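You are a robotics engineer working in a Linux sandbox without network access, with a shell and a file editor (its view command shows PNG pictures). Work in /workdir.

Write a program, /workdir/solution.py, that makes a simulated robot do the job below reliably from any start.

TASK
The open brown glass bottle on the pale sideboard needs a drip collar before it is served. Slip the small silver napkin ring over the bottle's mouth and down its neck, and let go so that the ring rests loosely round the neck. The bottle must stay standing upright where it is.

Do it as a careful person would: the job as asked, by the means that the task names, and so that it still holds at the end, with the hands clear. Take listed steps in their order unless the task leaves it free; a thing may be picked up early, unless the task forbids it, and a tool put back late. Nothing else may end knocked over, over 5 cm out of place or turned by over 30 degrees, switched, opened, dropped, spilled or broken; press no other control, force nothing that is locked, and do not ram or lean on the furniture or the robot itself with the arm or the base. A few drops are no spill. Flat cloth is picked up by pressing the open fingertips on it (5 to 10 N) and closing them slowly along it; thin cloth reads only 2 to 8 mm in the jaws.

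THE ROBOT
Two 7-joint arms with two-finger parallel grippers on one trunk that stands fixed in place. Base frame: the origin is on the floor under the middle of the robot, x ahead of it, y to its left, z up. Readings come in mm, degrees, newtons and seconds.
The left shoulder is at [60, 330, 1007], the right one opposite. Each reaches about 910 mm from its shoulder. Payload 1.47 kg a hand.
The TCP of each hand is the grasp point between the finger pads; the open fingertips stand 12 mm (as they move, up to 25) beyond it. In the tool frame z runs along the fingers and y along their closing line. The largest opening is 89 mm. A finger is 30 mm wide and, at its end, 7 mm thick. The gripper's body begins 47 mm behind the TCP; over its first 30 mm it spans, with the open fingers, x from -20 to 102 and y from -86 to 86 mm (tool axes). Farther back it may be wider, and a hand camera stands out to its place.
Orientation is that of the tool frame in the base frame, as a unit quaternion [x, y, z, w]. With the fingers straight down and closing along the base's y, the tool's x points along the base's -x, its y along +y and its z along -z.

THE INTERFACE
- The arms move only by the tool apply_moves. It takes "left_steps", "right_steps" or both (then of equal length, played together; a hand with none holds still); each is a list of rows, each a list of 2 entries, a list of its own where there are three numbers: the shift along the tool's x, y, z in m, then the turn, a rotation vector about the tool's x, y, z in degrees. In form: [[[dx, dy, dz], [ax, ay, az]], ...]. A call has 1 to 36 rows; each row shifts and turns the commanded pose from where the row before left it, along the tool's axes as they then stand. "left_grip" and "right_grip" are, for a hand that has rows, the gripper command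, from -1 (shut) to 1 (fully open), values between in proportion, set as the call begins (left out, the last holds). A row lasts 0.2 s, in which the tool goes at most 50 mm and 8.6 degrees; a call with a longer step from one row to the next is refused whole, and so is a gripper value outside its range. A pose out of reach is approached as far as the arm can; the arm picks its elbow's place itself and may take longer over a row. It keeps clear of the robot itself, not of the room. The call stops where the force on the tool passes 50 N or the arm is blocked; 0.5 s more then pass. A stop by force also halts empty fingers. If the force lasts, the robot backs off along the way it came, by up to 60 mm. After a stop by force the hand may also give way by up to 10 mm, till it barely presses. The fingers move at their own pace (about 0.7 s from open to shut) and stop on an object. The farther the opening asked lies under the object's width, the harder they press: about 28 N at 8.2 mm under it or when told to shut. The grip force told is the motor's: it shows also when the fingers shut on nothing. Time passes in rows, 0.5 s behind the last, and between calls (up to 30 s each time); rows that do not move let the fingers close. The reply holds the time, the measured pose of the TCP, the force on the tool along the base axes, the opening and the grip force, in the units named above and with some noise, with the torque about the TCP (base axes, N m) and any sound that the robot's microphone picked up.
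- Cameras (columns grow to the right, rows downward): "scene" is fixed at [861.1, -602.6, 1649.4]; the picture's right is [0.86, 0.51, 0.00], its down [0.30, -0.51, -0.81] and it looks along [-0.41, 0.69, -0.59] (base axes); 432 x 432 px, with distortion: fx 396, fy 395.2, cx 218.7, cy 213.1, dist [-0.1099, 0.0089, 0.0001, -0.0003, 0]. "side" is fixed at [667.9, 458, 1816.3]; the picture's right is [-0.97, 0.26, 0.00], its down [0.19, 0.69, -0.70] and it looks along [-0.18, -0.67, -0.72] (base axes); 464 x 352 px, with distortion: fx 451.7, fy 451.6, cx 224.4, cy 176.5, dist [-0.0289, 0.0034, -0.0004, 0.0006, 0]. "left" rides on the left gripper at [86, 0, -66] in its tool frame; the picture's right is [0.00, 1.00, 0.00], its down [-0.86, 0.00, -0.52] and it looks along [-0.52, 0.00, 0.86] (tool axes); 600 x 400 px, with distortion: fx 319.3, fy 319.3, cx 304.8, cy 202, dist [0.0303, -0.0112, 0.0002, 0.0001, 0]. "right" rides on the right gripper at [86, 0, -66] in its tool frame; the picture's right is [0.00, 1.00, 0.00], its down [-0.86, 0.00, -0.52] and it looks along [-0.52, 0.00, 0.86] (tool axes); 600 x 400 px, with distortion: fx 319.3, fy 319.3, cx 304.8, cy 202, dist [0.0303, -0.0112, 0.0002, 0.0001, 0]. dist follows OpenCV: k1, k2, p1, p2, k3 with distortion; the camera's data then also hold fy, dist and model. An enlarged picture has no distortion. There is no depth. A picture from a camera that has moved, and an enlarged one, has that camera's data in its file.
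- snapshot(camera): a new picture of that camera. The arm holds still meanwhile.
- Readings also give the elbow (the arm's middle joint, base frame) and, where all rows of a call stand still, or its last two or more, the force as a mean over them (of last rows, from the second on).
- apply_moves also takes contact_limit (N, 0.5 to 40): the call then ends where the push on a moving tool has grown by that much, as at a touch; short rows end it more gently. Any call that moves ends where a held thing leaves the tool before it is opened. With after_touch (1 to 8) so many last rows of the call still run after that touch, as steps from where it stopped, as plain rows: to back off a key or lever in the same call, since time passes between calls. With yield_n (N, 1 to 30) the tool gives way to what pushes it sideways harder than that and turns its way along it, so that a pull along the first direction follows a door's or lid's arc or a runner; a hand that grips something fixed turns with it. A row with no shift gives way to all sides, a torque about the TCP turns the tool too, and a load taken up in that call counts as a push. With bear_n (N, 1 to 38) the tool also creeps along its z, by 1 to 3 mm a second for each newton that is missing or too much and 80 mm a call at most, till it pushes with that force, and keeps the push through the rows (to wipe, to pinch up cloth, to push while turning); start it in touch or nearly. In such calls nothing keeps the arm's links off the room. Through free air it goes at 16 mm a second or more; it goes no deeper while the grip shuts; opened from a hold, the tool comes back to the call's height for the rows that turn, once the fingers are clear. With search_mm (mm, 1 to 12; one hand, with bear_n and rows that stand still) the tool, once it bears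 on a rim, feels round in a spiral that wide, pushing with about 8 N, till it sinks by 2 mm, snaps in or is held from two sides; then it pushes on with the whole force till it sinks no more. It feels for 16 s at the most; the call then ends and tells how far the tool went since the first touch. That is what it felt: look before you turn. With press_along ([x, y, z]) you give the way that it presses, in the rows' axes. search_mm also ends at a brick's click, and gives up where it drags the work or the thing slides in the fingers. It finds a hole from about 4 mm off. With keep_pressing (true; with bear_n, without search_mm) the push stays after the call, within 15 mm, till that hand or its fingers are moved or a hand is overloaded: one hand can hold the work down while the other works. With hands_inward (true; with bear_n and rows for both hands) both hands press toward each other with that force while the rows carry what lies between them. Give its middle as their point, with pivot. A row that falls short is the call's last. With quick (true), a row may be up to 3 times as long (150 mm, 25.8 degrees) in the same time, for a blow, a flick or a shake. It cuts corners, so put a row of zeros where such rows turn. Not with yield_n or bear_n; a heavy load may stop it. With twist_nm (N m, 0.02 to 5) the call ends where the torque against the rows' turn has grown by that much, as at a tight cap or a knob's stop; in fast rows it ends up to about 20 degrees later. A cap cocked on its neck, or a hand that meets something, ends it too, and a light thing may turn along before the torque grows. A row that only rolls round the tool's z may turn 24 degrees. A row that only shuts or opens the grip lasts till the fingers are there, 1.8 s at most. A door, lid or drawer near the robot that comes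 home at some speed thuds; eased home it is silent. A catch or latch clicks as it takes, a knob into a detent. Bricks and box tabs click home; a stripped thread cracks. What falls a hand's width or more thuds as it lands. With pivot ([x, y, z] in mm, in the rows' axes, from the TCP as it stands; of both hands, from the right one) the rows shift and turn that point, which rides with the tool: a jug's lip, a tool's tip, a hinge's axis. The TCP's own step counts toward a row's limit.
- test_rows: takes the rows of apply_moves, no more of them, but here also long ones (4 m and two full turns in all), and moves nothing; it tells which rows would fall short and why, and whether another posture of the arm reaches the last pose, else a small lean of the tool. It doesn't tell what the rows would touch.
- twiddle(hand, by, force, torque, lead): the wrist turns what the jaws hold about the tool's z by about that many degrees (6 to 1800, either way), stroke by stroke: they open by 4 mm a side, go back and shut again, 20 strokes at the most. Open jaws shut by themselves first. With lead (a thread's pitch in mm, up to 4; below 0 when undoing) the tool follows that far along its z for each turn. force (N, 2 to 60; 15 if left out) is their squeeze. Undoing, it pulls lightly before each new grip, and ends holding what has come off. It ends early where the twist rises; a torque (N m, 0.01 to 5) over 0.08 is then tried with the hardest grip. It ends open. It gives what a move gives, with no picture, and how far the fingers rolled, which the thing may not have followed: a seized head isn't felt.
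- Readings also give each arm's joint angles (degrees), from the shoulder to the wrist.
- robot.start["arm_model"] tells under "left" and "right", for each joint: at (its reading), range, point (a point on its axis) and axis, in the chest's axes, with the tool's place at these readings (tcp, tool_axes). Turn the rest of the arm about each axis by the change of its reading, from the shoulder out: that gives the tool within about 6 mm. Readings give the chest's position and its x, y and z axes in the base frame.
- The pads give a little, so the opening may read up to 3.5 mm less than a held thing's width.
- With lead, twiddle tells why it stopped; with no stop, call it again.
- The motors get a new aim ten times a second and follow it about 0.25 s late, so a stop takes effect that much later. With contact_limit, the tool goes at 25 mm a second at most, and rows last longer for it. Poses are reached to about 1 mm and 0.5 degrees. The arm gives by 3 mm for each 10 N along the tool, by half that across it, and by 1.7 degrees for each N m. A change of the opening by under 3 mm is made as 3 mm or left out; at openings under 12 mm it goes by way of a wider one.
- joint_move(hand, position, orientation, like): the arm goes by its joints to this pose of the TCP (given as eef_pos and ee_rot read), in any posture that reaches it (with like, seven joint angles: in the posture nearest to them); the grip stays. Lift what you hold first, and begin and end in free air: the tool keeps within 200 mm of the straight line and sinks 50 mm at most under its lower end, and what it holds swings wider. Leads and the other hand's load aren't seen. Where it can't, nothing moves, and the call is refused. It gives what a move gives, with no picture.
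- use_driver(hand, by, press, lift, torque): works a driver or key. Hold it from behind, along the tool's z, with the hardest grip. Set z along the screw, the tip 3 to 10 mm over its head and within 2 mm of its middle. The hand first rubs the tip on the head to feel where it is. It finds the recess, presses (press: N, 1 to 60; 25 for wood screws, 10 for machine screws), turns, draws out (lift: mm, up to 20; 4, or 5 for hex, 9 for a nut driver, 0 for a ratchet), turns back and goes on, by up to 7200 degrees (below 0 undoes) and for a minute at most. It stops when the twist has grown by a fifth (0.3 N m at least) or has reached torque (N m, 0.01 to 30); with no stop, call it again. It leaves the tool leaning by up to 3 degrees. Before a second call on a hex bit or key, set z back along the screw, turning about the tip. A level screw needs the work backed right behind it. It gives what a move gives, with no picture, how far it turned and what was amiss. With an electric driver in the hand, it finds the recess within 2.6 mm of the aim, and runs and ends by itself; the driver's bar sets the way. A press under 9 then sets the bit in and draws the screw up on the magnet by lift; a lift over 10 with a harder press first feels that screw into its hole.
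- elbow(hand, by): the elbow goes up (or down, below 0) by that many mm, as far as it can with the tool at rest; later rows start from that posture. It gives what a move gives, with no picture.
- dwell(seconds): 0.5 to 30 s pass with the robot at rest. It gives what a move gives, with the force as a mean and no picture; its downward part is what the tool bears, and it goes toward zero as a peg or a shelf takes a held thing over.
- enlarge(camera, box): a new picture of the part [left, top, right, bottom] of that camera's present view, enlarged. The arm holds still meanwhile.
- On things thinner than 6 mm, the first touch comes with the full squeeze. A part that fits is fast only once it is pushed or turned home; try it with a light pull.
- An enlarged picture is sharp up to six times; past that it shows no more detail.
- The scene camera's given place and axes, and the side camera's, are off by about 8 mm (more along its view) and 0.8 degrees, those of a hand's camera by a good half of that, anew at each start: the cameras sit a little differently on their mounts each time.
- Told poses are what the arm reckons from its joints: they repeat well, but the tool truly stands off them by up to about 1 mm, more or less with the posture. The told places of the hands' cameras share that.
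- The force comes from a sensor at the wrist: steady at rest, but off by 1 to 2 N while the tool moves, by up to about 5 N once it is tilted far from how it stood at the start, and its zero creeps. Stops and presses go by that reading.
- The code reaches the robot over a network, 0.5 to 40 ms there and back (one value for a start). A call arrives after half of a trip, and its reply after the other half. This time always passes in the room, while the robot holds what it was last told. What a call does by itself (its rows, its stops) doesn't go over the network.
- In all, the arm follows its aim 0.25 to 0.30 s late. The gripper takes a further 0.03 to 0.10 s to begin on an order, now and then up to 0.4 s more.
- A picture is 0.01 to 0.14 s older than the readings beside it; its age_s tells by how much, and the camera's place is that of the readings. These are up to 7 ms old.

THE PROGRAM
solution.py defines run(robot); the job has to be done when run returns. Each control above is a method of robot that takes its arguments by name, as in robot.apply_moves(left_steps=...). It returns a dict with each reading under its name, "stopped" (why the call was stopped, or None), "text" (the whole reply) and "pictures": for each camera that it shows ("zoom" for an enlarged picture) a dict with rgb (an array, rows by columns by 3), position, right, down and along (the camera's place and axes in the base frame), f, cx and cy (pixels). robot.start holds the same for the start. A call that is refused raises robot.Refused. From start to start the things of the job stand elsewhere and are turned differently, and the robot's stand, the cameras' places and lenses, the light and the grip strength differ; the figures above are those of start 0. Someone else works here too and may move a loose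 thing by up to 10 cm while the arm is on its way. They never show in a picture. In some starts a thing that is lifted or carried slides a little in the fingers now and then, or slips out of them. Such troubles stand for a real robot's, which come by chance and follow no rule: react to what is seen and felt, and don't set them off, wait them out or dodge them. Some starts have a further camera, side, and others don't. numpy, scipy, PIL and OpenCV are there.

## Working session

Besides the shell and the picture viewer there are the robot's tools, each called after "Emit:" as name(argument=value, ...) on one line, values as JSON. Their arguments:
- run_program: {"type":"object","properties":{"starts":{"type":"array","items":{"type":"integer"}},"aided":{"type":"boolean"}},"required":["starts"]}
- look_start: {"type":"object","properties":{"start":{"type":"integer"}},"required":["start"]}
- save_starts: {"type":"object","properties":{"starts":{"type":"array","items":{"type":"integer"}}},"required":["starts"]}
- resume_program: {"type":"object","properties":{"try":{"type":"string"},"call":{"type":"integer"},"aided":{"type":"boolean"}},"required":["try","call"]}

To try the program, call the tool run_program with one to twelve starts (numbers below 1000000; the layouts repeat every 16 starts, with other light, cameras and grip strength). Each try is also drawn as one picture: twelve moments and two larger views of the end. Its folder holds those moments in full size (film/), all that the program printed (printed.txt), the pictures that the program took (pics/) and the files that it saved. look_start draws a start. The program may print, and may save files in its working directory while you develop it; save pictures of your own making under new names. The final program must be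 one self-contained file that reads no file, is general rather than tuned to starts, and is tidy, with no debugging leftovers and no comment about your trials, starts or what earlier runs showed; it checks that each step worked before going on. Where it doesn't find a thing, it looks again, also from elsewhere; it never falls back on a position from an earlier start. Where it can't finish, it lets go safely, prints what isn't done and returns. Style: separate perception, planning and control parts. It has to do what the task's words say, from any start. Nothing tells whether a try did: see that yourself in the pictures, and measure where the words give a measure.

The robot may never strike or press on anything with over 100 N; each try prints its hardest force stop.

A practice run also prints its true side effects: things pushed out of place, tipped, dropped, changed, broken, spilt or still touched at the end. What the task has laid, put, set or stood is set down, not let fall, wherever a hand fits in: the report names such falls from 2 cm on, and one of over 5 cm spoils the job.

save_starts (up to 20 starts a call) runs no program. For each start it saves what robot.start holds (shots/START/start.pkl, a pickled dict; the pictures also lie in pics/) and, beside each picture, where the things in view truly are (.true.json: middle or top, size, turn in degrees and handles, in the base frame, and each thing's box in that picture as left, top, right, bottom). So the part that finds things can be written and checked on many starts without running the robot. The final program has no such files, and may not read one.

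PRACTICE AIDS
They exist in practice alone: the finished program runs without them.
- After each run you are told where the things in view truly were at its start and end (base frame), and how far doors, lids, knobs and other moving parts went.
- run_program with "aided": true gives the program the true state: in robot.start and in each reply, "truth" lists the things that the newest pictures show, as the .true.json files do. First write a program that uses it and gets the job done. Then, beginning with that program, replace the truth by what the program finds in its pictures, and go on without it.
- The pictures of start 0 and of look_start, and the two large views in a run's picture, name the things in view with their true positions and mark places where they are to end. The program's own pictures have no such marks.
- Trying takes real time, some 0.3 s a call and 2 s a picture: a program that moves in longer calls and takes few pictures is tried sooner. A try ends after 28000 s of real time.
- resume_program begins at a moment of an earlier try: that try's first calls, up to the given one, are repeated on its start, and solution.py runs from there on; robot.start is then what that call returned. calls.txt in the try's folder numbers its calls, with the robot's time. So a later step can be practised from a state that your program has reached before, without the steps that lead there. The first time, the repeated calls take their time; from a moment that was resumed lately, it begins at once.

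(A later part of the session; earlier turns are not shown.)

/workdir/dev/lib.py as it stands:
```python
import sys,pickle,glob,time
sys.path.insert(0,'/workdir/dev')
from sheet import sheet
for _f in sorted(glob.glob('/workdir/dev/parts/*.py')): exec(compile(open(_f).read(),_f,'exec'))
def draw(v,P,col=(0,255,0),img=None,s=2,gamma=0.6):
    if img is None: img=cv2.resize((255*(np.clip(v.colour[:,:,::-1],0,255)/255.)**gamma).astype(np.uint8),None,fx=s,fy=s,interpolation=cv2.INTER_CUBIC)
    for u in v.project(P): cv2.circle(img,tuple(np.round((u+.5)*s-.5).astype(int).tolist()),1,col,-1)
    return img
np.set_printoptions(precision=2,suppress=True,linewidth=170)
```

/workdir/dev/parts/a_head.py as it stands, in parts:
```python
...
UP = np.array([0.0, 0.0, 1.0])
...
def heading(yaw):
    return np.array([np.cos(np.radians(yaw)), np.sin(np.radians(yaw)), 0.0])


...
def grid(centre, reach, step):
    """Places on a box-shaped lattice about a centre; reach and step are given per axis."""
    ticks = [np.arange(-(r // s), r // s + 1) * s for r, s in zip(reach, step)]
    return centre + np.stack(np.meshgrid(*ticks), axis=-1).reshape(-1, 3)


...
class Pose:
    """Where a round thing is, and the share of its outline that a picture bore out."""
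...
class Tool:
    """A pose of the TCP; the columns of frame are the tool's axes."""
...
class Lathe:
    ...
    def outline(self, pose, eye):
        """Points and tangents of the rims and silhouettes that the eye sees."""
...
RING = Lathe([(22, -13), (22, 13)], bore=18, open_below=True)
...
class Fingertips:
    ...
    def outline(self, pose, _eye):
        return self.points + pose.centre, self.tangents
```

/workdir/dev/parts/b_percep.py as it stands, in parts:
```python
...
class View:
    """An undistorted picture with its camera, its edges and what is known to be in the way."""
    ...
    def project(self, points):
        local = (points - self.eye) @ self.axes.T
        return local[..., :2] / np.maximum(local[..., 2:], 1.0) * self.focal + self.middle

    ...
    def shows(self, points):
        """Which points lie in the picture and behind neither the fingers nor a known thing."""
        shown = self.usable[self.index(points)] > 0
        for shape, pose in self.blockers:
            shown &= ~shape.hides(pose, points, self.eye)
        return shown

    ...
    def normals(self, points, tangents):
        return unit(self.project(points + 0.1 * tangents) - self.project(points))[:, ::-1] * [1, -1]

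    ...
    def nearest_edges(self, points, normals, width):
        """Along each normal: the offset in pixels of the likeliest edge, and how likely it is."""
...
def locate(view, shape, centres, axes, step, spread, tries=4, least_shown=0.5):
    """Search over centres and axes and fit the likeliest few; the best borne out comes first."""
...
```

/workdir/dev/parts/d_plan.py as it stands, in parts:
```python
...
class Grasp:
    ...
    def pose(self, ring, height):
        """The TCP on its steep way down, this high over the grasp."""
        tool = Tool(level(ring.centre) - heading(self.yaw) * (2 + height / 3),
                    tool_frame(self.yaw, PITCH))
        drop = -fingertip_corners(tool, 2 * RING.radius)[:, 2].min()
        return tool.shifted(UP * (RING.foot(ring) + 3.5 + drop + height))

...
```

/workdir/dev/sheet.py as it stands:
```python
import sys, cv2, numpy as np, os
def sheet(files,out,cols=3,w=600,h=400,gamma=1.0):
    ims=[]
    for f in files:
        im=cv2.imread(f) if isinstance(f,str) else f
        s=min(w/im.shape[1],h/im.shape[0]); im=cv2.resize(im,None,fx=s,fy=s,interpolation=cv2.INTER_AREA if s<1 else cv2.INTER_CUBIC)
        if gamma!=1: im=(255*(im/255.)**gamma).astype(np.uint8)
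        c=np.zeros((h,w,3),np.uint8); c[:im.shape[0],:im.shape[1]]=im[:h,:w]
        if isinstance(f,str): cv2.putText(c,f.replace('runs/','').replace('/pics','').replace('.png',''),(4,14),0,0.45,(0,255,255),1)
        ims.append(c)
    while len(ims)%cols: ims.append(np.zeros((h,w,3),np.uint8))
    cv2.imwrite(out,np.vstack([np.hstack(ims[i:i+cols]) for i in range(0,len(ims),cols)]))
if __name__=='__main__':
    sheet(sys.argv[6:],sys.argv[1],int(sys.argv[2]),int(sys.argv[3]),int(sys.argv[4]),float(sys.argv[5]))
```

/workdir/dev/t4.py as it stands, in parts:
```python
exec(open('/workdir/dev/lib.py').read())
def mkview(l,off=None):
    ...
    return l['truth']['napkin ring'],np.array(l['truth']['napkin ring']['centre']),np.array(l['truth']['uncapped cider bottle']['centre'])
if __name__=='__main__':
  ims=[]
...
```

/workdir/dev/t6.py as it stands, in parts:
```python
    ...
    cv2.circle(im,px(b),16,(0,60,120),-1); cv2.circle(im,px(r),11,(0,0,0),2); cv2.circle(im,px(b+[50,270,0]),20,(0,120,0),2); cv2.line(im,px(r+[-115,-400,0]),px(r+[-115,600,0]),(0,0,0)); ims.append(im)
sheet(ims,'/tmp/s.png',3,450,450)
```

Emit:
run_program(starts=[8,23,24,25,26,27,28,29,30,31,32,33], aided=true)

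```text
start 8: the program ran to its end; ended at 54 s after 36 calls; force stops 0; side effects: none; picture: runs/008_start8/film.png
truly, at the start (base frame, mm): napkin ring middle [660.0, -60.0, 1033.0], turned -90.0 degrees; uncapped cider bottle middle [720.0, 80.0, 1115.0], turned -90.0 degrees
truly, at the end (base frame, mm): napkin ring middle [720.0, 80.0, 1179.0], turned -86.0 degrees; uncapped cider bottle middle [720.0, 80.0, 1115.0], turned -90.0 degrees; music disc middle [710.0, -230.0, 1021.0], turned 47.0 degrees; bud vase middle [770.0, 350.0, 1096.0], turned -90.0 degrees
truly, parts that move: white sideboard candle drawer slides from 0 (shut) to 296 (open) mm: 0 at the start, 0 to 0 on the way, 0 at the end; white sideboard napkin drawer slides from 0 (shut) to 296 (open) mm: 0 at the start, 0 to 0 on the way, 0 at the end
 Done: the ring rests round the ne

start 23: the program ran to its end; ended at 52 s after 36 calls; force stops 0; side effects: none; picture: runs/008_start23/film.png
truly, at the start (base frame, mm): napkin ring middle [560.0, -210.0, 1033.0], turned -90.0 degrees; uncapped cider bottle middle [620.0, -70.0, 1115.0], turned -90.0 degrees
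truly, at the end (base frame, mm): napkin ring middle [620.0, -70.0, 1179.0], turned -80.0 degrees; uncapped cider bottle middle [620.0, -70.0, 1115.0], turned -90.0 degrees; bud vase middle [670.0, 200.0, 1096.0], turned -90.0 degrees; music disc middle [610.0, -380.0, 1021.0], turned 47.0 degrees; serving tray middle [670.0, 200.0, 1032.0], turned -90.0 degrees; white sideboard candle drawer middle [587.0, -315.0, 934.0], slid to 0.0 (shut 0.0, open 296.0); white sideboard napkin drawer middle [587.0, 175.0, 934.0], slid to 0.0 (shut 0.0, open 296.0)
truly, parts that move: white sideboard napkin drawer slides from 0 (shut) to 296 (open) mm: 0 at the start, 0 to 0 on the way, 0 at the end; white sideboard candle drawer slides from 0 (shut) to 296 (open) mm: 0 at the start, 0 to 0 on the way, 0 at the end
 Done: the ring rests round the ne

start 24: the program ran to its end; ended at 57 s after 40 calls; force stops 0; side effects: none; picture: runs/008_start24/film.png
truly, at the start (base frame, mm): napkin ring middle [660.0, -60.0, 1033.0], turned -90.0 degrees; uncapped cider bottle middle [720.0, 80.0, 1115.0], turned -90.0 degrees
truly, at the end (base frame, mm): napkin ring middle [719.0, 80.0, 1178.0], turned -90.0 degrees; uncapped cider bottle middle [720.0, 80.0, 1115.0], turned -90.0 degrees; music disc middle [710.0, -230.0, 1021.0], turned 47.0 degrees; bud vase middle [770.0, 350.0, 1096.0], turned -90.0 degrees
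truly, parts that move: white sideboard candle drawer slides from 0 (shut) to 296 (open) mm: 0 at the start, 0 to 0 on the way, 0 at the end; white sideboard napkin drawer slides from 0 (shut) to 296 (open) mm: 0 at the start, 0 to 0 on the way, 0 at the end
 Done: the ring rests round the ne

start 25: the program ran to its end; ended at 90 s after 65 calls; force stops 0; side effects: napkin ring tipped; picture: runs/008_start25/film.png
truly, at the start (base frame, mm): napkin ring middle [610.0, -110.0, 1033.0], turned -90.0 degrees; uncapped cider bottle middle [670.0, 30.0, 1115.0], turned -90.0 degrees
truly, at the end (base frame, mm): napkin ring middle [670.0, 30.0, 1178.0], turned -31.0 degrees; uncapped cider bottle middle [670.0, 30.0, 1115.0], turned -90.0 degrees; music disc middle [660.0, -280.0, 1021.0], turned 47.0 degrees; bud vase middle [720.0, 300.0, 1096.0], turned -90.0 degrees; serving tray middle [720.0, 300.0, 1032.0], turned -90.0 degrees; white sideboard napkin drawer middle [637.0, 275.0, 934.0], slid to 0.0 (shut 0.0, open 296.0); white sideboard candle drawer middle [637.0, -215.0, 934.0], slid to 0.0 (shut 0.0, open 296.0)
truly, parts that move: white sideboard napkin drawer slides from 0 (shut) to 296 (open) mm: 0 at the start, 0 to 0 on the way, 0 at the end; white sideboard candle drawer slides from 0 (shut) to 296 (open) mm: 0 at the start, 0 to 0 on the way, 0 at the end
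  the ring slipped out of the fing  Done: the ring rests round the ne

start 26: the program ran to its end; ended at 315 s after 225 calls; force stops 0; side effects: none; picture: runs/008_start26/film.png
truly, at the start (base frame, mm): napkin ring middle [660.0, -110.0, 1033.0], turned -90.0 degrees; uncapped cider bottle middle [720.0, 30.0, 1115.0], turned -90.0 degrees
truly, at the end (base frame, mm): napkin ring middle [660.0, -110.0, 1033.0], turned -90.0 degrees; uncapped cider bottle middle [720.0, 30.0, 1115.0], turned -90.0 degrees; music disc middle [710.0, -280.0, 1021.0], turned 47.0 degrees; white sideboard candle drawer middle [687.0, -215.0, 934.0], slid to 0.0 (shut 0.0, open 296.0); music disc middle [870.0, -140.0, 1021.0], turned -90.0 degrees; music disc middle [870.0, -280.0, 1021.0], turned -90.0 degrees; bud vase middle [770.0, 300.0, 1096.0], turned -90.0 degrees
truly, parts that move: white sideboard candle drawer slides from 0 (shut) to 296 (open) mm: 0 at the start, 0 to 0 on the way, 0 at the end
no longer where it w   the ring is no longer where it w   the ring is no longer where it w   the ring is no longer where it w   the ring is no longer where it w   the ring is no longer where it w   the ring is no longer where it w   the ring is no longer where it w  Not done: the ring is not round t

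start 27: the program ran to its end; ended at 82 s after 57 calls; force stops 0; side effects: napkin ring tipped; picture: runs/008_start27/film.png
truly, at the start (base frame, mm): napkin ring middle [610.0, -160.0, 1033.0], turned -90.0 degrees; uncapped cider bottle middle [670.0, -20.0, 1115.0], turned -90.0 degrees
truly, at the end (base frame, mm): napkin ring middle [670.0, -20.0, 1179.0], turned 140.0 degrees; uncapped cider bottle middle [670.0, -20.0, 1115.0], turned -90.0 degrees; bud vase middle [720.0, 250.0, 1096.0], turned -90.0 degrees; music disc middle [660.0, -330.0, 1021.0], turned 47.0 degrees; serving tray middle [720.0, 250.0, 1032.0], turned -90.0 degrees; white sideboard candle drawer middle [637.0, -265.0, 934.0], slid to 0.0 (shut 0.0, open 296.0); white sideboard napkin drawer middle [637.0, 225.0, 934.0], slid to 0.0 (shut 0.0, open 296.0)
truly, parts that move: white sideboard napkin drawer slides from 0 (shut) to 296 (open) mm: 0 at the start, 0 to 0 on the way, 0 at the end; white sideboard candle drawer slides from 0 (shut) to 296 (open) mm: 0 at the start, 0 to 0 on the way, 0 at the end
  the ring slipped out of the fing  Done: the ring rests round the ne

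start 28: the program ran to its end; ended at 50 s after 34 calls; force stops 0; side effects: none; picture: runs/008_start28/film.png
truly, at the start (base frame, mm): napkin ring middle [710.0, -160.0, 1033.0], turned -90.0 degrees; uncapped cider bottle middle [770.0, -20.0, 1115.0], turned -90.0 degrees
truly, at the end (base frame, mm): napkin ring middle [771.0, -21.0, 1179.0], turned -85.0 degrees; uncapped cider bottle middle [770.0, -20.0, 1115.0], turned -90.0 degrees
truly, parts that move: white sideboard candle drawer slides from 0 (shut) to 296 (open) mm: 0 at the start, 0 to 0 on the way, 0 at the end; white sideboard napkin drawer slides from 0 (shut) to 296 (open) mm: 0 at the start, 0 to 0 on the way, 0 at the end
 Done: the ring rests round the ne

start 29: the program ran to its end; ended at 53 s after 36 calls; force stops 0; side effects: none; picture: runs/008_start29/film.png
truly, at the start (base frame, mm): napkin ring middle [660.0, -60.0, 1033.0], turned -90.0 degrees; uncapped cider bottle middle [720.0, 80.0, 1115.0], turned -90.0 degrees
truly, at the end (base frame, mm): napkin ring middle [720.0, 81.0, 1179.0], turned -81.0 degrees; uncapped cider bottle middle [720.0, 80.0, 1115.0], turned -90.0 degrees; music disc middle [710.0, -230.0, 1021.0], turned 47.0 degrees; bud vase middle [770.0, 350.0, 1096.0], turned -90.0 degrees
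truly, parts that move: white sideboard candle drawer slides from 0 (shut) to 296 (open) mm: 0 at the start, 0 to 0 on the way, 0 at the end; white sideboard napkin drawer slides from 0 (shut) to 296 (open) mm: 0 at the start, 0 to 0 on the way, 0 at the end
 Done: the ring rests round the ne

start 30: the program ran to its end; ended at 223 s after 167 calls; force stops 0; side effects: napkin ring tipped; napkin ring was dropped, not set down; picture: runs/008_start30/film.png
truly, at the start (base frame, mm): napkin ring middle [610.0, -160.0, 1033.0], turned -90.0 degrees; uncapped cider bottle middle [670.0, -20.0, 1115.0], turned -90.0 degrees
truly, at the end (base frame, mm): napkin ring middle [668.0, -92.0, 1040.0], turned 101.0 degrees; uncapped cider bottle middle [670.0, -20.0, 1115.0], turned -90.0 degrees; bud vase middle [720.0, 250.0, 1096.0], turned -90.0 degrees; music disc middle [660.0, -330.0, 1021.0], turned 47.0 degrees; serving tray middle [720.0, 250.0, 1032.0], turned -90.0 degrees; white sideboard candle drawer middle [637.0, -265.0, 934.0], slid to 0.0 (shut 0.0, open 296.0); white sideboard napkin drawer middle [637.0, 225.0, 934.0], slid to 0.0 (shut 0.0, open 296.0)
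truly, parts that move: white sideboard napkin drawer slides from 0 (shut) to 296 (open) mm: 0 at the start, 0 to 0 on the way, 0 at the end; white sideboard candle drawer slides from 0 (shut) to 296 (open) mm: 0 at the start, 0 to 0 on the way, 0 at the end
no longer where it w   the ring is no longer where it w   the ring is not to be seen betwe   the ring slipped out of the fing   the ring is no longer where it w   the ring is no longer where it w   the ring is no longer where it w   the ring is not to be seen betwe  Not done: the ring is not round t

start 31: the program ran to its end; ended at 51 s after 36 calls; force stops 0; side effects: none; picture: runs/008_start31/film.png
truly, at the start (base frame, mm): napkin ring middle [610.0, -10.0, 1033.0], turned -90.0 degrees; uncapped cider bottle middle [670.0, 130.0, 1115.0], turned -90.0 degrees
truly, at the end (base frame, mm): napkin ring middle [670.0, 130.0, 1179.0], turned -79.0 degrees; uncapped cider bottle middle [670.0, 130.0, 1115.0], turned -90.0 degrees; music disc middle [660.0, -180.0, 1021.0], turned 47.0 degrees; bud vase middle [720.0, 400.0, 1096.0], turned -90.0 degrees; serving tray middle [720.0, 400.0, 1032.0], turned -90.0 degrees
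truly, parts that move: white sideboard candle drawer slides from 0 (shut) to 296 (open) mm: 0 at the start, 0 to 0 on the way, 0 at the end; white sideboard napkin drawer slides from 0 (shut) to 296 (open) mm: 0 at the start, 0 to 0 on the way, 0 at the end
 Done: the ring rests round the ne

start 32: the program ran to its end; ended at 53 s after 36 calls; force stops 0; side effects: none; picture: runs/008_start32/film.png
truly, at the start (base frame, mm): napkin ring middle [710.0, -160.0, 1033.0], turned -90.0 degrees; uncapped cider bottle middle [770.0, -20.0, 1115.0], turned -90.0 degrees
truly, at the end (base frame, mm): napkin ring middle [770.0, -20.0, 1179.0], turned -86.0 degrees; uncapped cider bottle middle [770.0, -20.0, 1115.0], turned -90.0 degrees
truly, parts that move: white sideboard candle drawer slides from 0 (shut) to 296 (open) mm: 0 at the start, 0 to 0 on the way, 0 at the end; white sideboard napkin drawer slides from 0 (shut) to 296 (open) mm: 0 at the start, 0 to 0 on the way, 0 at the end
 Done: the ring rests round the ne

start 33: the program ran to its end; ended at 70 s after 47 calls; force stops 0; side effects: none; picture: runs/008_start33/film.png
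truly, at the start (base frame, mm): napkin ring middle [660.0, -110.0, 1033.0], turned -90.0 degrees; uncapped cider bottle middle [720.0, 30.0, 1115.0], turned -90.0 degrees
truly, at the end (base frame, mm): napkin ring middle [720.0, 30.0, 1179.0], turned -84.0 degrees; uncapped cider bottle middle [720.0, 30.0, 1115.0], turned -90.0 degrees; music disc middle [710.0, -280.0, 1021.0], turned 47.0 degrees; bud vase middle [770.0, 300.0, 1096.0], turned -90.0 degrees
truly, parts that move: white sideboard candle drawer slides from 0 (shut) to 296 (open) mm: 0 at the start, 0 to 0 on the way, 0 at the end; white sideboard napkin drawer slides from 0 (shut) to 296 (open) mm: 0 at the start, 0 to 0 on the way, 0 at the end
  the ring is no longer where it w  Done: the ring rests round the ne
```

```bash
cd /workdir; python3 dev/stats.py 008 | cut -c1-220; for s in 25 27; do echo == $s; grep -v "test\|survey\|>> ch" runs/008_start$s/out.txt | sed -n '/held_ring/,$p' | cut -c1-130 | head -32; done; echo == 26;  grep "track_ring" runs/008_start26/out.txt | head -4| cut -c1-130
```

```text
held_ring None ['008_start30', '008_start30']
held_ring@1090             n 11 sup min 0.56 med 0.73  xy med 1.4 max 2.4  z -1.0..0.7  worst 008_start23 008_start8
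held_ring@1250             n 20 sup min 0.77 med 0.90  xy med 0.8 max 3.5  z -1.5..1.0  worst 008_start23 008_start8
held_ring@1266             n 10 sup min 0.75 med 0.79  xy med 0.9 max 3.2  z -1.1..0.8  worst 008_start23 008_start8
seated_ring                n 10 sup min 0.78 med 0.81  xy med 0.9 max 3.0  z -3.3..0.1  worst 008_start23 008_start8
seated_ring None ['008_start25']
survey_bottle              n 45 sup min 0.58 med 0.67  xy med 6.7 max 9.1  z -6.8..-2.6  worst 008_start30 008_start30
survey_ring                n 39 sup min 0.54 med 0.59  xy med 4.4 max 34.3  z -17.2..-2.2  worst 008_start30 008_start25
survey_ring_lying          n  6 sup min 0.77 med 0.81  xy med 439.8 max 492.3  z -7.9..3.6  worst 008_start25 008_start26
track_bottle@1228          n 10 sup min 0.51 med 0.58  xy med 2.4 max 4.0  z -2.3..3.3  worst 008_start32 008_start8
track_bottle@1250          n 20 sup min 0.59 med 0.69  xy med 1.0 max 3.1  z 0.1..4.1  worst 008_start23 008_start8
track_bottle@1266          n 10 sup min 0.57 med 0.62  xy med 1.3 max 2.9  z -3.8..0.4  worst 008_start31 008_start31
track_bottle@1320          n  1 sup min 0.70 med 0.70  xy med 3.0 max 3.0  z -3.6..-3.6  worst 008_start25 008_start25
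track_ring None ['008_start25', '008_start25', '008_start25', '008_start25', '008_start25', '008_start25', '008_start25', '008_start26', '008_start26', '008_start26', '008_start26', '008_start26', '008_start26', '008_sta
track_ring@1048            n 15 sup min 0.73 med 0.82  xy med 1.2 max 32.9  z -12.0..0.5  worst 008_start32 008_start25
track_ring@1090            n 15 sup min 0.71 med 0.78  xy med 1.3 max 32.9  z -11.9..0.6  worst 008_start23 008_start25
track_ring@1146            n 15 sup min 0.64 med 0.72  xy med 1.5 max 33.2  z -13.0..0.2  worst 008_start23 008_start25
track_ring@1266            n 15 sup min 0.56 med 0.66  xy med 2.2 max 33.5  z -14.5..0.4  worst 008_start30 008_start25
track_ring@1320            n 42 sup min 0.67 med 0.72  xy med 3.0 max 34.5  z -13.4..2.0  worst 008_start26 008_start25
track_ring_lying@1320      n  2 sup min 0.60 med 0.68  xy med 229.7 max 457.0  z -2.6..4.7  worst 008_start30 008_start30
== 25
  72.2 held_ring pic24 [ 678.1  -55.8 1073. ] tilt 0 sup 0.87 err [ 1.1 -0.8  0. ] truetilt 180
  72.2 >> slip_on
  74.7   move 54 r [ 677  -56 1263] gap 42.4 22.6 F [0.3, -0.4, -0.2]
  77.2   move 55 r [ 604  -10 1266] gap 42.0 22.1 F [-0.3, -0.5, -0.6]
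  77.2 held_ring pic25 [ 604.3  -10.5 1251. ] tilt 0 sup 0.78 err [-0.7 -0.5  0. ] truetilt 180
  77.2 track_bottle pic25 [ 671.3   30.2 1112.5] tilt 0 sup 0.62 err [ 1.3  0.2 -2.5] truetilt 0
  79.0   move 57 r [ 671   30 1250] gap 42.0 22.6 F [0.1, -0.4, -0.2]
  79.0 held_ring pic26 [ 671.9   29.8 1235.2] tilt 0 sup 0.93 err [-0.1 -0.2  0.2] truetilt 180
  79.0 track_bottle pic26 [ 669.9   29.4 1117.8] tilt 0 sup 0.68 err [-0.1 -0.6  2.8] truetilt 0
  80.1   move 59 r [ 669   29 1256] gap 42.0 22.0 F [0.2, -0.2, -0.5]
  80.1 held_ring pic27 [ 669.9   28.6 1240.9] tilt 0 sup 0.93 err [-0.1 -0.4 -0.1] truetilt 180
  80.1 track_bottle pic27 [ 669.7   29.2 1118.2] tilt 0 sup 0.74 err [-0.3 -0.8  3.2] truetilt 0
  83.5   move 61 r [ 669   29 1198] gap 42.0 21.8 F [-0.1, -0.5, -0.4]
  84.6   move 62 r [ 669   30 1198] gap 88.8 0.1 F [0.0, -0.4, -0.2]
  84.6 >> confirm
  87.5   move 63 r [ 575  -27 1228] gap 88.8 0.0 F [0.2, -0.1, -0.1]
  87.5 track_bottle pic28 [ 668.1   27.9 1117.8] tilt 0 sup 0.57 err [-1.9 -2.1  2.8] truetilt 0
  87.5 seated_ring pic28 [ 670.3   29.  1177.8] tilt 1 sup 0.81 err [ 0.3 -1.  -0.2] truetilt 178
  90.0   move 65 r [ 420 -270 1320] gap 88.8 0.1 F [0.0, 0.1, -0.1]
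  90.0 PRINT Done: the ring rests round the neck of the upright bottle.
== 27
  35.0 held_ring pic8 [ 609.4 -158.7 1073.4] tilt 1 sup 0.69 err [-0.6  1.3  0.4] truetilt 0
  35.0 >> slip_on
  36.4   STOP call 25 stopped in row 5 (right hand): the held thing left the tool; the commanded pose is now the measured 
  36.4   move 25 r [ 608 -160 1190] gap 32.0 0.0 F [0.0, -0.1, 0.2]
  36.4 PRINT Starting afresh: the ring slipped out of the fingers.
  36.4 >> withdraw
  37.4   move 26 r [ 608 -160 1190] gap 61.9 0.0 F [-0.1, 0.3, 0.0]
  38.7   move 27 r [ 608 -160 1263] gap 61.9 0.1 F [0.2, 0.0, 0.0]
  38.7 >> attempt
  39.7   move 28 l [ 420  270 1320] gap 88.9 0.1 F [-0.1, 0.4, -0.3]
  40.5   move 29 l [ 420  270 1320] gap 88.9 0.1 F [0.0, 0.4, -0.3]
  42.5   move 30 r [ 420 -270 1320] gap 61.9 0.1 F [0.5, 0.3, 0.3]
  43.7   move 31 r [ 420 -270 1320] gap 88.9 0.0 F [-0.2, 0.4, 0.4]
  43.7 track_ring pic12 [ 614.3 -193.1 1033.2] tilt 0 sup 0.88 err [ 0.3 -0.1  0.2] truetilt 180
  43.7     Grasp(side='right', yaw=np.float64(13.867418194015416), opening=89.0)
  55.4   move 37 r [ 540 -212 1270] gap 88.9 0.1 F [0.0, 0.3, 0.0]
  55.4 track_ring pic13 [ 614.2 -192.2 1032. ] tilt 0 sup 0.67 err [ 0.2  0.8 -1. ] truetilt 180
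  57.9   move 39 r [ 580 -200 1146] gap 88.9 0.0 F [-0.4, 0.3, 0.2]
  57.9 track_ring pic14 [ 613.3 -192.  1032.9] tilt 0 sup 0.79 err [-0.7  1.  -0.1] truetilt 180
  59.6   move 41 r [ 595 -197 1098] gap 88.9 0.1 F [0.2, 0.3, 0.2]
  59.6 track_ring pic15 [ 613.  -192.1 1033.2] tilt 0 sup 0.85 err [-1.   0.9  0.2] truetilt 180
  61.2   move 43 r [ 611 -192 1049] gap 88.9 0.0 F [0.0, 0.5, 0.4]
  61.2 track_ring pic16 [ 612.7 -191.9 1033.5] tilt 0 sup 0.90 err [-1.3  1.1  0.5] truetilt 180
  63.5   move 45 r [ 612 -192 1049] gap 40.3 22.1 F [-0.3, -0.1, 2.6]
  64.8   move 46 r [ 612 -191 1088] gap 40.3 22.6 F [0.1, 0.3, -0.1]
  64.8 held_ring pic17 [ 614.6 -189.6 1072.2] tilt 1 sup 0.64 err [-0.4  0.4  0.2] truetilt 180
  64.8 >> slip_on
  67.4   move 48 r [ 612 -192 1264] gap 40.3 22.6 F [-0.2, 0.5, 0.0]
  69.4   move 49 r [ 603  -58 1265] gap 40.3 22.4 F [-0.3, 0.2, -0.1]
  69.4 held_ring pic18 [ 605.2  -55.2 1249.8] tilt 0 sup 0.77 err [-0.8  0.8 -0.2] truetilt 179
  69.4 track_bottle pic18 [ 670.3  -18.8 1113.7] tilt 0 sup 0.64 err [ 0.3  1.2 -1.3] truetilt 0
  72.1   move 51 r [ 668  -22 1253] gap 40.3 22.7 F [-0.2, 0.3, 0.0]
== 26
  14.5 track_ring pic3 [ 660.1 -107.2 1031.6] tilt 0 sup 0.70 err [ 0.1  2.8 -1.4] truetilt 0
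  26.0 track_ring pic4 None
  30.6 track_ring pic8 [ 660.4 -106.9 1031.5] tilt 0 sup 0.71 err [ 0.4  3.1 -1.5] truetilt 0
  41.4 track_ring pic9 None
```

```bash
cd /workdir; grep -v "test every\|survey\|>> ch\|>> att\|gap 88.7" runs/008_start30/out.txt | cut -c1-135 | awk 'NR>8' | head -110
```

```text
  31.4     Grasp(side='right', yaw=np.float64(16.967875770541927), opening=89.0)
  42.0 track_ring pic11 None
  42.0 PRINT Starting afresh: the ring is no longer where it was.
  42.0 >> withdraw
  46.3 track_ring pic15 None
  46.3 track_ring pic16 [ 446.5  266.8 1037.7] tilt 90 sup 0.60 err [-163.5  426.8    4.7] truetilt 0
  46.3     Grasp(side='left', yaw=np.float64(-9.292241794632414), opening=89.0)
  57.1 track_ring pic17 None
  57.1 PRINT Starting afresh: the ring is no longer where it was.
  57.1 >> withdraw
  61.4 track_ring pic21 None
  61.4 track_ring pic22 [ 612.4 -161.3 1029.5] tilt 0 sup 0.71 err [ 2.4 -1.3 -3.5] truetilt 0
  61.4     Grasp(side='right', yaw=np.float64(16.98427516659265), opening=89.0)
  72.3 track_ring pic23 None
  72.3 PRINT Starting afresh: the ring is no longer where it was.
  72.3 >> withdraw
  76.8 track_ring pic27 [ 612.2 -161.6 1029.4] tilt 0 sup 0.72 err [ 2.2 -1.6 -3.6] truetilt 0
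  76.8     Grasp(side='right', yaw=np.float64(16.963869668109968), opening=89.0)
  87.7 track_ring pic28 [ 611.7 -161.3 1027.5] tilt 0 sup 0.56 err [ 1.7 -1.3 -5.5] truetilt 0
  90.1 track_ring pic29 [ 610.8 -161.4 1031.2] tilt 0 sup 0.72 err [ 0.8 -1.4 -1.8] truetilt 0
  91.7 track_ring pic30 [ 610.5 -161.4 1032.1] tilt 0 sup 0.75 err [ 0.5 -1.4 -0.9] truetilt 0
  93.3 track_ring pic31 [ 610.1 -161.2 1032.4] tilt 0 sup 0.77 err [ 0.1 -1.2 -0.6] truetilt 0
  94.6   move 70 r [ 608 -162 1047] gap 40.9 27.7 F [-0.4, -1.5, -1.5]
  96.0   move 71 r [ 608 -162 1088] gap 40.9 27.8 F [-0.1, -2.0, -2.2]
  96.0 held_ring pic32 None
  96.0 PRINT Starting afresh: the ring is not to be seen between the fingers.
  96.0 >> withdraw
  98.3   move 73 r [ 608 -162 1262] gap 40.9 27.2 F [0.1, -1.6, -2.3]
 100.1 >> put_down
 105.4   move 79 r [ 551 -266 1244] gap 40.9 27.8 F [-0.1, -2.1, -2.0]
 107.3   move 80 r [ 551 -266 1217] gap 40.9 26.8 F [-0.3, -1.7, -1.6]
 110.1 >> withdraw
 114.2 track_ring pic38 [ 651.  -200.  1030.2] tilt 0 sup 0.75 err [ 2.  -2.  -2.8] truetilt 180
 114.2     Grasp(side='right', yaw=np.float64(12.405395268486508), opening=89.0)
 125.1 track_ring pic39 [ 650.6 -199.5 1029.2] tilt 0 sup 0.57 err [ 1.6 -1.5 -3.8] truetilt 180
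 127.5 track_ring pic40 [ 649.6 -199.5 1031.4] tilt 0 sup 0.72 err [ 0.6 -1.5 -1.6] truetilt 180
 129.0 track_ring pic41 [ 649.3 -199.3 1032.3] tilt 0 sup 0.75 err [ 0.3 -1.3 -0.7] truetilt 180
 130.6 track_ring pic42 [ 649.1 -199.4 1032.4] tilt 0 sup 0.79 err [ 0.1 -1.4 -0.6] truetilt 180
 131.9   move 100 r [ 646 -200 1048] gap 41.9 23.3 F [-0.2, -2.1, -1.8]
 133.6   STOP call 101 stopped in row 4 (right hand): the held thing left the tool; the commanded pose is now the measured 
 133.6   move 101 r [ 646 -200 1088] gap 32.4 0.2 F [0.1, -1.6, -1.8]
 133.6 PRINT Starting afresh: the ring slipped out of the fingers.
 133.6 >> withdraw
 134.5   move 102 r [ 646 -200 1088] gap 61.6 0.0 F [0.2, -1.7, -1.6]
 136.9   move 103 r [ 647 -200 1261] gap 61.6 0.0 F [-0.1, -2.1, -2.0]
 140.8   move 106 r [ 420 -270 1320] gap 61.6 0.0 F [-0.1, -2.4, -2.9]
 141.8   move 107 r [ 420 -270 1320] gap 88.4 0.0 F [-0.5, -2.4, -2.3]
 141.8 track_ring pic46 [ 647.7 -199.3 1029.9] tilt 0 sup 0.75 err [ 1.7 -2.3 -3.1] truetilt 180
 141.8     Grasp(side='right', yaw=np.float64(12.534324681469345), opening=89.0)
 152.7   move 113 r [ 576 -217 1265] gap 88.4 0.0 F [-0.4, -1.9, -1.6]
 152.7 track_ring pic47 None
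 152.7 PRINT Starting afresh: the ring is no longer where it was.
 152.7 >> withdraw
 156.5   move 117 r [ 419 -269 1320] gap 88.4 0.0 F [-0.5, -1.8, -2.4]
 157.3   move 118 r [ 419 -270 1320] gap 88.4 0.1 F [-0.2, -2.1, -2.2]
 157.3 track_ring pic51 [ 647.7 -199.1 1030.1] tilt 0 sup 0.76 err [ 1.7 -2.1 -2.9] truetilt 180
 157.3     Grasp(side='right', yaw=np.float64(12.553681914751891), opening=89.0)
 168.1   move 124 r [ 575 -215 1265] gap 88.4 0.1 F [-0.1, -2.2, -1.6]
 168.1 track_ring pic52 None
 168.1 PRINT Starting afresh: the ring is no longer where it was.
 168.1 >> withdraw
 171.8   move 128 r [ 419 -270 1320] gap 88.4 0.0 F [-0.1, -2.2, -2.2]
 172.6   move 129 r [ 419 -270 1320] gap 88.4 0.1 F [-0.1, -2.3, -1.8]
 172.6 track_ring pic56 [ 647.6 -199.1 1029.9] tilt 0 sup 0.74 err [ 1.6 -2.1 -3.1] truetilt 180
 172.6     Grasp(side='right', yaw=np.float64(12.555695812992333), opening=89.0)
 183.7   move 135 r [ 575 -216 1265] gap 88.4 0.1 F [-0.6, -1.7, -2.0]
 183.7 track_ring pic57 None
 183.7 PRINT Starting afresh: the ring is no longer where it was.
 183.7 >> withdraw
 187.4   move 139 r [ 420 -270 1320] gap 88.4 0.1 F [-0.3, -2.0, -1.9]
 188.2   move 140 r [ 420 -270 1320] gap 88.4 0.0 F [-0.3, -1.8, -1.9]
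 188.2 track_ring pic61 [ 647.8 -199.1 1029.7] tilt 0 sup 0.74 err [ 1.8 -2.1 -3.3] truetilt 180
 188.2     Grasp(side='right', yaw=np.float64(12.553874075889153), opening=89.0)
 198.6   move 146 r [ 575 -216 1264] gap 88.4 0.0 F [-0.1, -1.5, -2.0]
 198.6 track_ring pic62 [ 647.4 -198.9 1029.3] tilt 0 sup 0.56 err [ 1.4 -1.9 -3.7] truetilt 180
 201.1   move 148 r [ 612 -206 1146] gap 88.4 0.0 F [-0.2, -1.8, -1.8]
 201.1 track_ring pic63 [ 646.3 -198.8 1031.8] tilt 0 sup 0.72 err [ 0.3 -1.8 -1.2] truetilt 180
 202.7   move 150 r [ 629 -203 1096] gap 88.4 0.1 F [0.3, -2.0, -1.6]
 202.7 track_ring pic64 [ 646.  -198.7 1032.2] tilt 0 sup 0.75 err [-0.  -1.7 -0.8] truetilt 180
 204.2   move 152 r [ 644 -200 1048] gap 88.4 0.0 F [-0.2, -1.6, -1.6]
 204.2 track_ring pic65 [ 645.4 -198.7 1032.7] tilt 0 sup 0.78 err [-0.6 -1.7 -0.3] truetilt 180
 205.8   move 154 r [ 643 -200 1048] gap 40.3 27.7 F [-0.3, -1.8, -1.6]
 207.2   move 155 r [ 643 -199 1088] gap 40.3 28.2 F [-0.2, -1.1, -2.2]
 207.2 held_ring pic66 None
 207.2 PRINT Starting afresh: the ring is not to be seen between the fingers.
 207.2 >> withdraw
 208.8   STOP call 157 stopped in row 6 (right hand): the held thing left the tool; the commanded pose is now the measured 
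 208.8   move 157 r [ 644 -199 1213] gap 30.1 0.0 F [0.1, -2.0, -1.6]
 212.7   move 160 r [ 420 -271 1320] gap 32.8 0.1 F [-0.6, -2.1, -2.2]
 213.9   move 161 r [ 420 -270 1320] gap 88.4 0.1 F [-0.6, -2.2, -2.0]
 213.9 track_ring pic70 None
 213.9 track_ring pic71 None
 213.9 track_ring pic72 [ 669.8  -93.5 1037.4] tilt 90 sup 0.76 err [ 1.8 -1.5 -2.6] truetilt 90
 213.9 PRINT Not done: the ring is not round the bottle's neck (no hand can get at the ring where it is).
```

```bash
cd /workdir; cat > dev/show.py <<'E'
exec(open('/workdir/dev/lib.py').read())
def load(run): return pickle.load(open(f'/workdir/runs/{run}/log.pkl','rb'))
def view_of(l):
    v=View(l['pic'])
    if 'eye' in l:
        v.eye=l['eye']; v.usable=np.unpackbits(l['usable'])[:v.usable.size].reshape(v.usable.shape)
        if l['tool']: v.tool=Tool(*l['tool'])
    return v
def raw(l):
    p=l['pic']; K=np.array([[p['f'],0,p['cx']],[0,p.get('fy',p['f']),p['cy']],[0,0,1]])
    return cv2.undistort(p['rgb'],K,np.array(p.get('dist',np.zeros(5)),float))
def truth_ring(l):
    t=l['truth']['napkin ring']; return Pose(np.array(t['centre']),UP if abs(t['tilt']-90)>45 else heading(t['yaw']+90))
def crop(l,v,shape,pose,size=400,mm=45,gamma=0.6):
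    P,T=shape.outline(pose,v.eye); s=v.shows(P); P,T=P[s],T[s]; o,m=v.nearest_edges(P,v.normals(P,T),1.0)
    c=v.project(pose.centre); h=mm*v.focal[0]/((pose.centre-v.eye)@v.axes[2]); k=size/2/h
    M=np.array([[k,0,size/2-k*c[0]],[0,k,size/2-k*c[1]]]); im=cv2.warpAffine((255*(raw(l)[:,:,::-1]/255.)**gamma).astype(np.uint8),M,(size,size),flags=cv2.INTER_CUBIC)
    for u,mi in zip(v.project(P),m): cv2.circle(im,tuple(np.round(M@[*u,1]).astype(int).tolist()),1,(0,255,0) if mi>0.4 else (0,0,255),-1)
    cv2.putText(im,f'{pose.support:.2f} g{v.grain:.2f}',(4,14),0,0.5,(0,255,255),1); return im
if __name__=='__main__':
    ims=[]
    for a in sys.argv[1:]:
        run,*ns=a.split(':'); L=load(run)
        for n in ns:
            l=L[int(n)]; v=view_of(l); r=truth_ring(l)
            f=locate(v,RING,grid(r.centre,(10,10,4),(2,2,2)),[r.axis],2,(3,3,3,4,4,4))[0]; ims.append(crop(l,v,RING,f))
    sheet(ims,'/tmp/s.png',4,400,400)
E
python3 dev/show.py 008_start26:3:4 008_start30:11:21:32:31:72 008_start23:8
```

```text
Traceback (most recent call last):
  File "/workdir/dev/show.py", line 26, in <module>
    f=locate(v,RING,grid(r.centre,(10,10,4),(2,2,2)),[r.axis],2,(3,3,3,4,4,4))[0]; ims.append(crop(l,v,RING,f))
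      ~~~~~~~~~~~~~~~~~~~~~~~~~~~~~~~~~~~~~~~~~~~~~~~~~~~~~~~~~~~~~~~~~~~~~~~~^^^
IndexError: list index out of range
```

View /tmp/s.png

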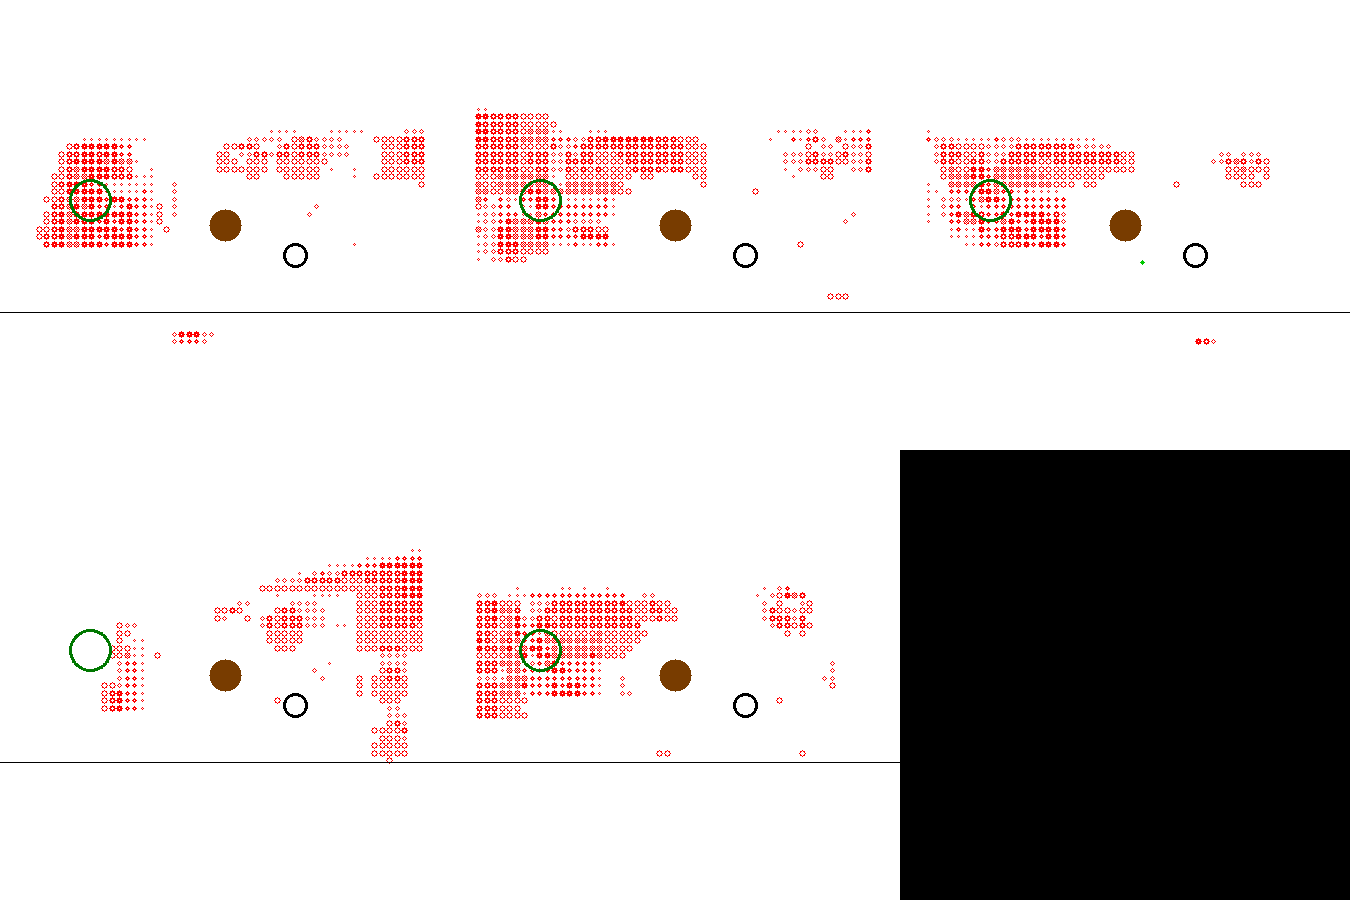

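```bash
cd /workdir; rm /tmp/s.png; python3 dev/show.py 008_start26:3:4 008_start30:11:22:32:31:72 008_start23:8
```

```text
(no output)
```

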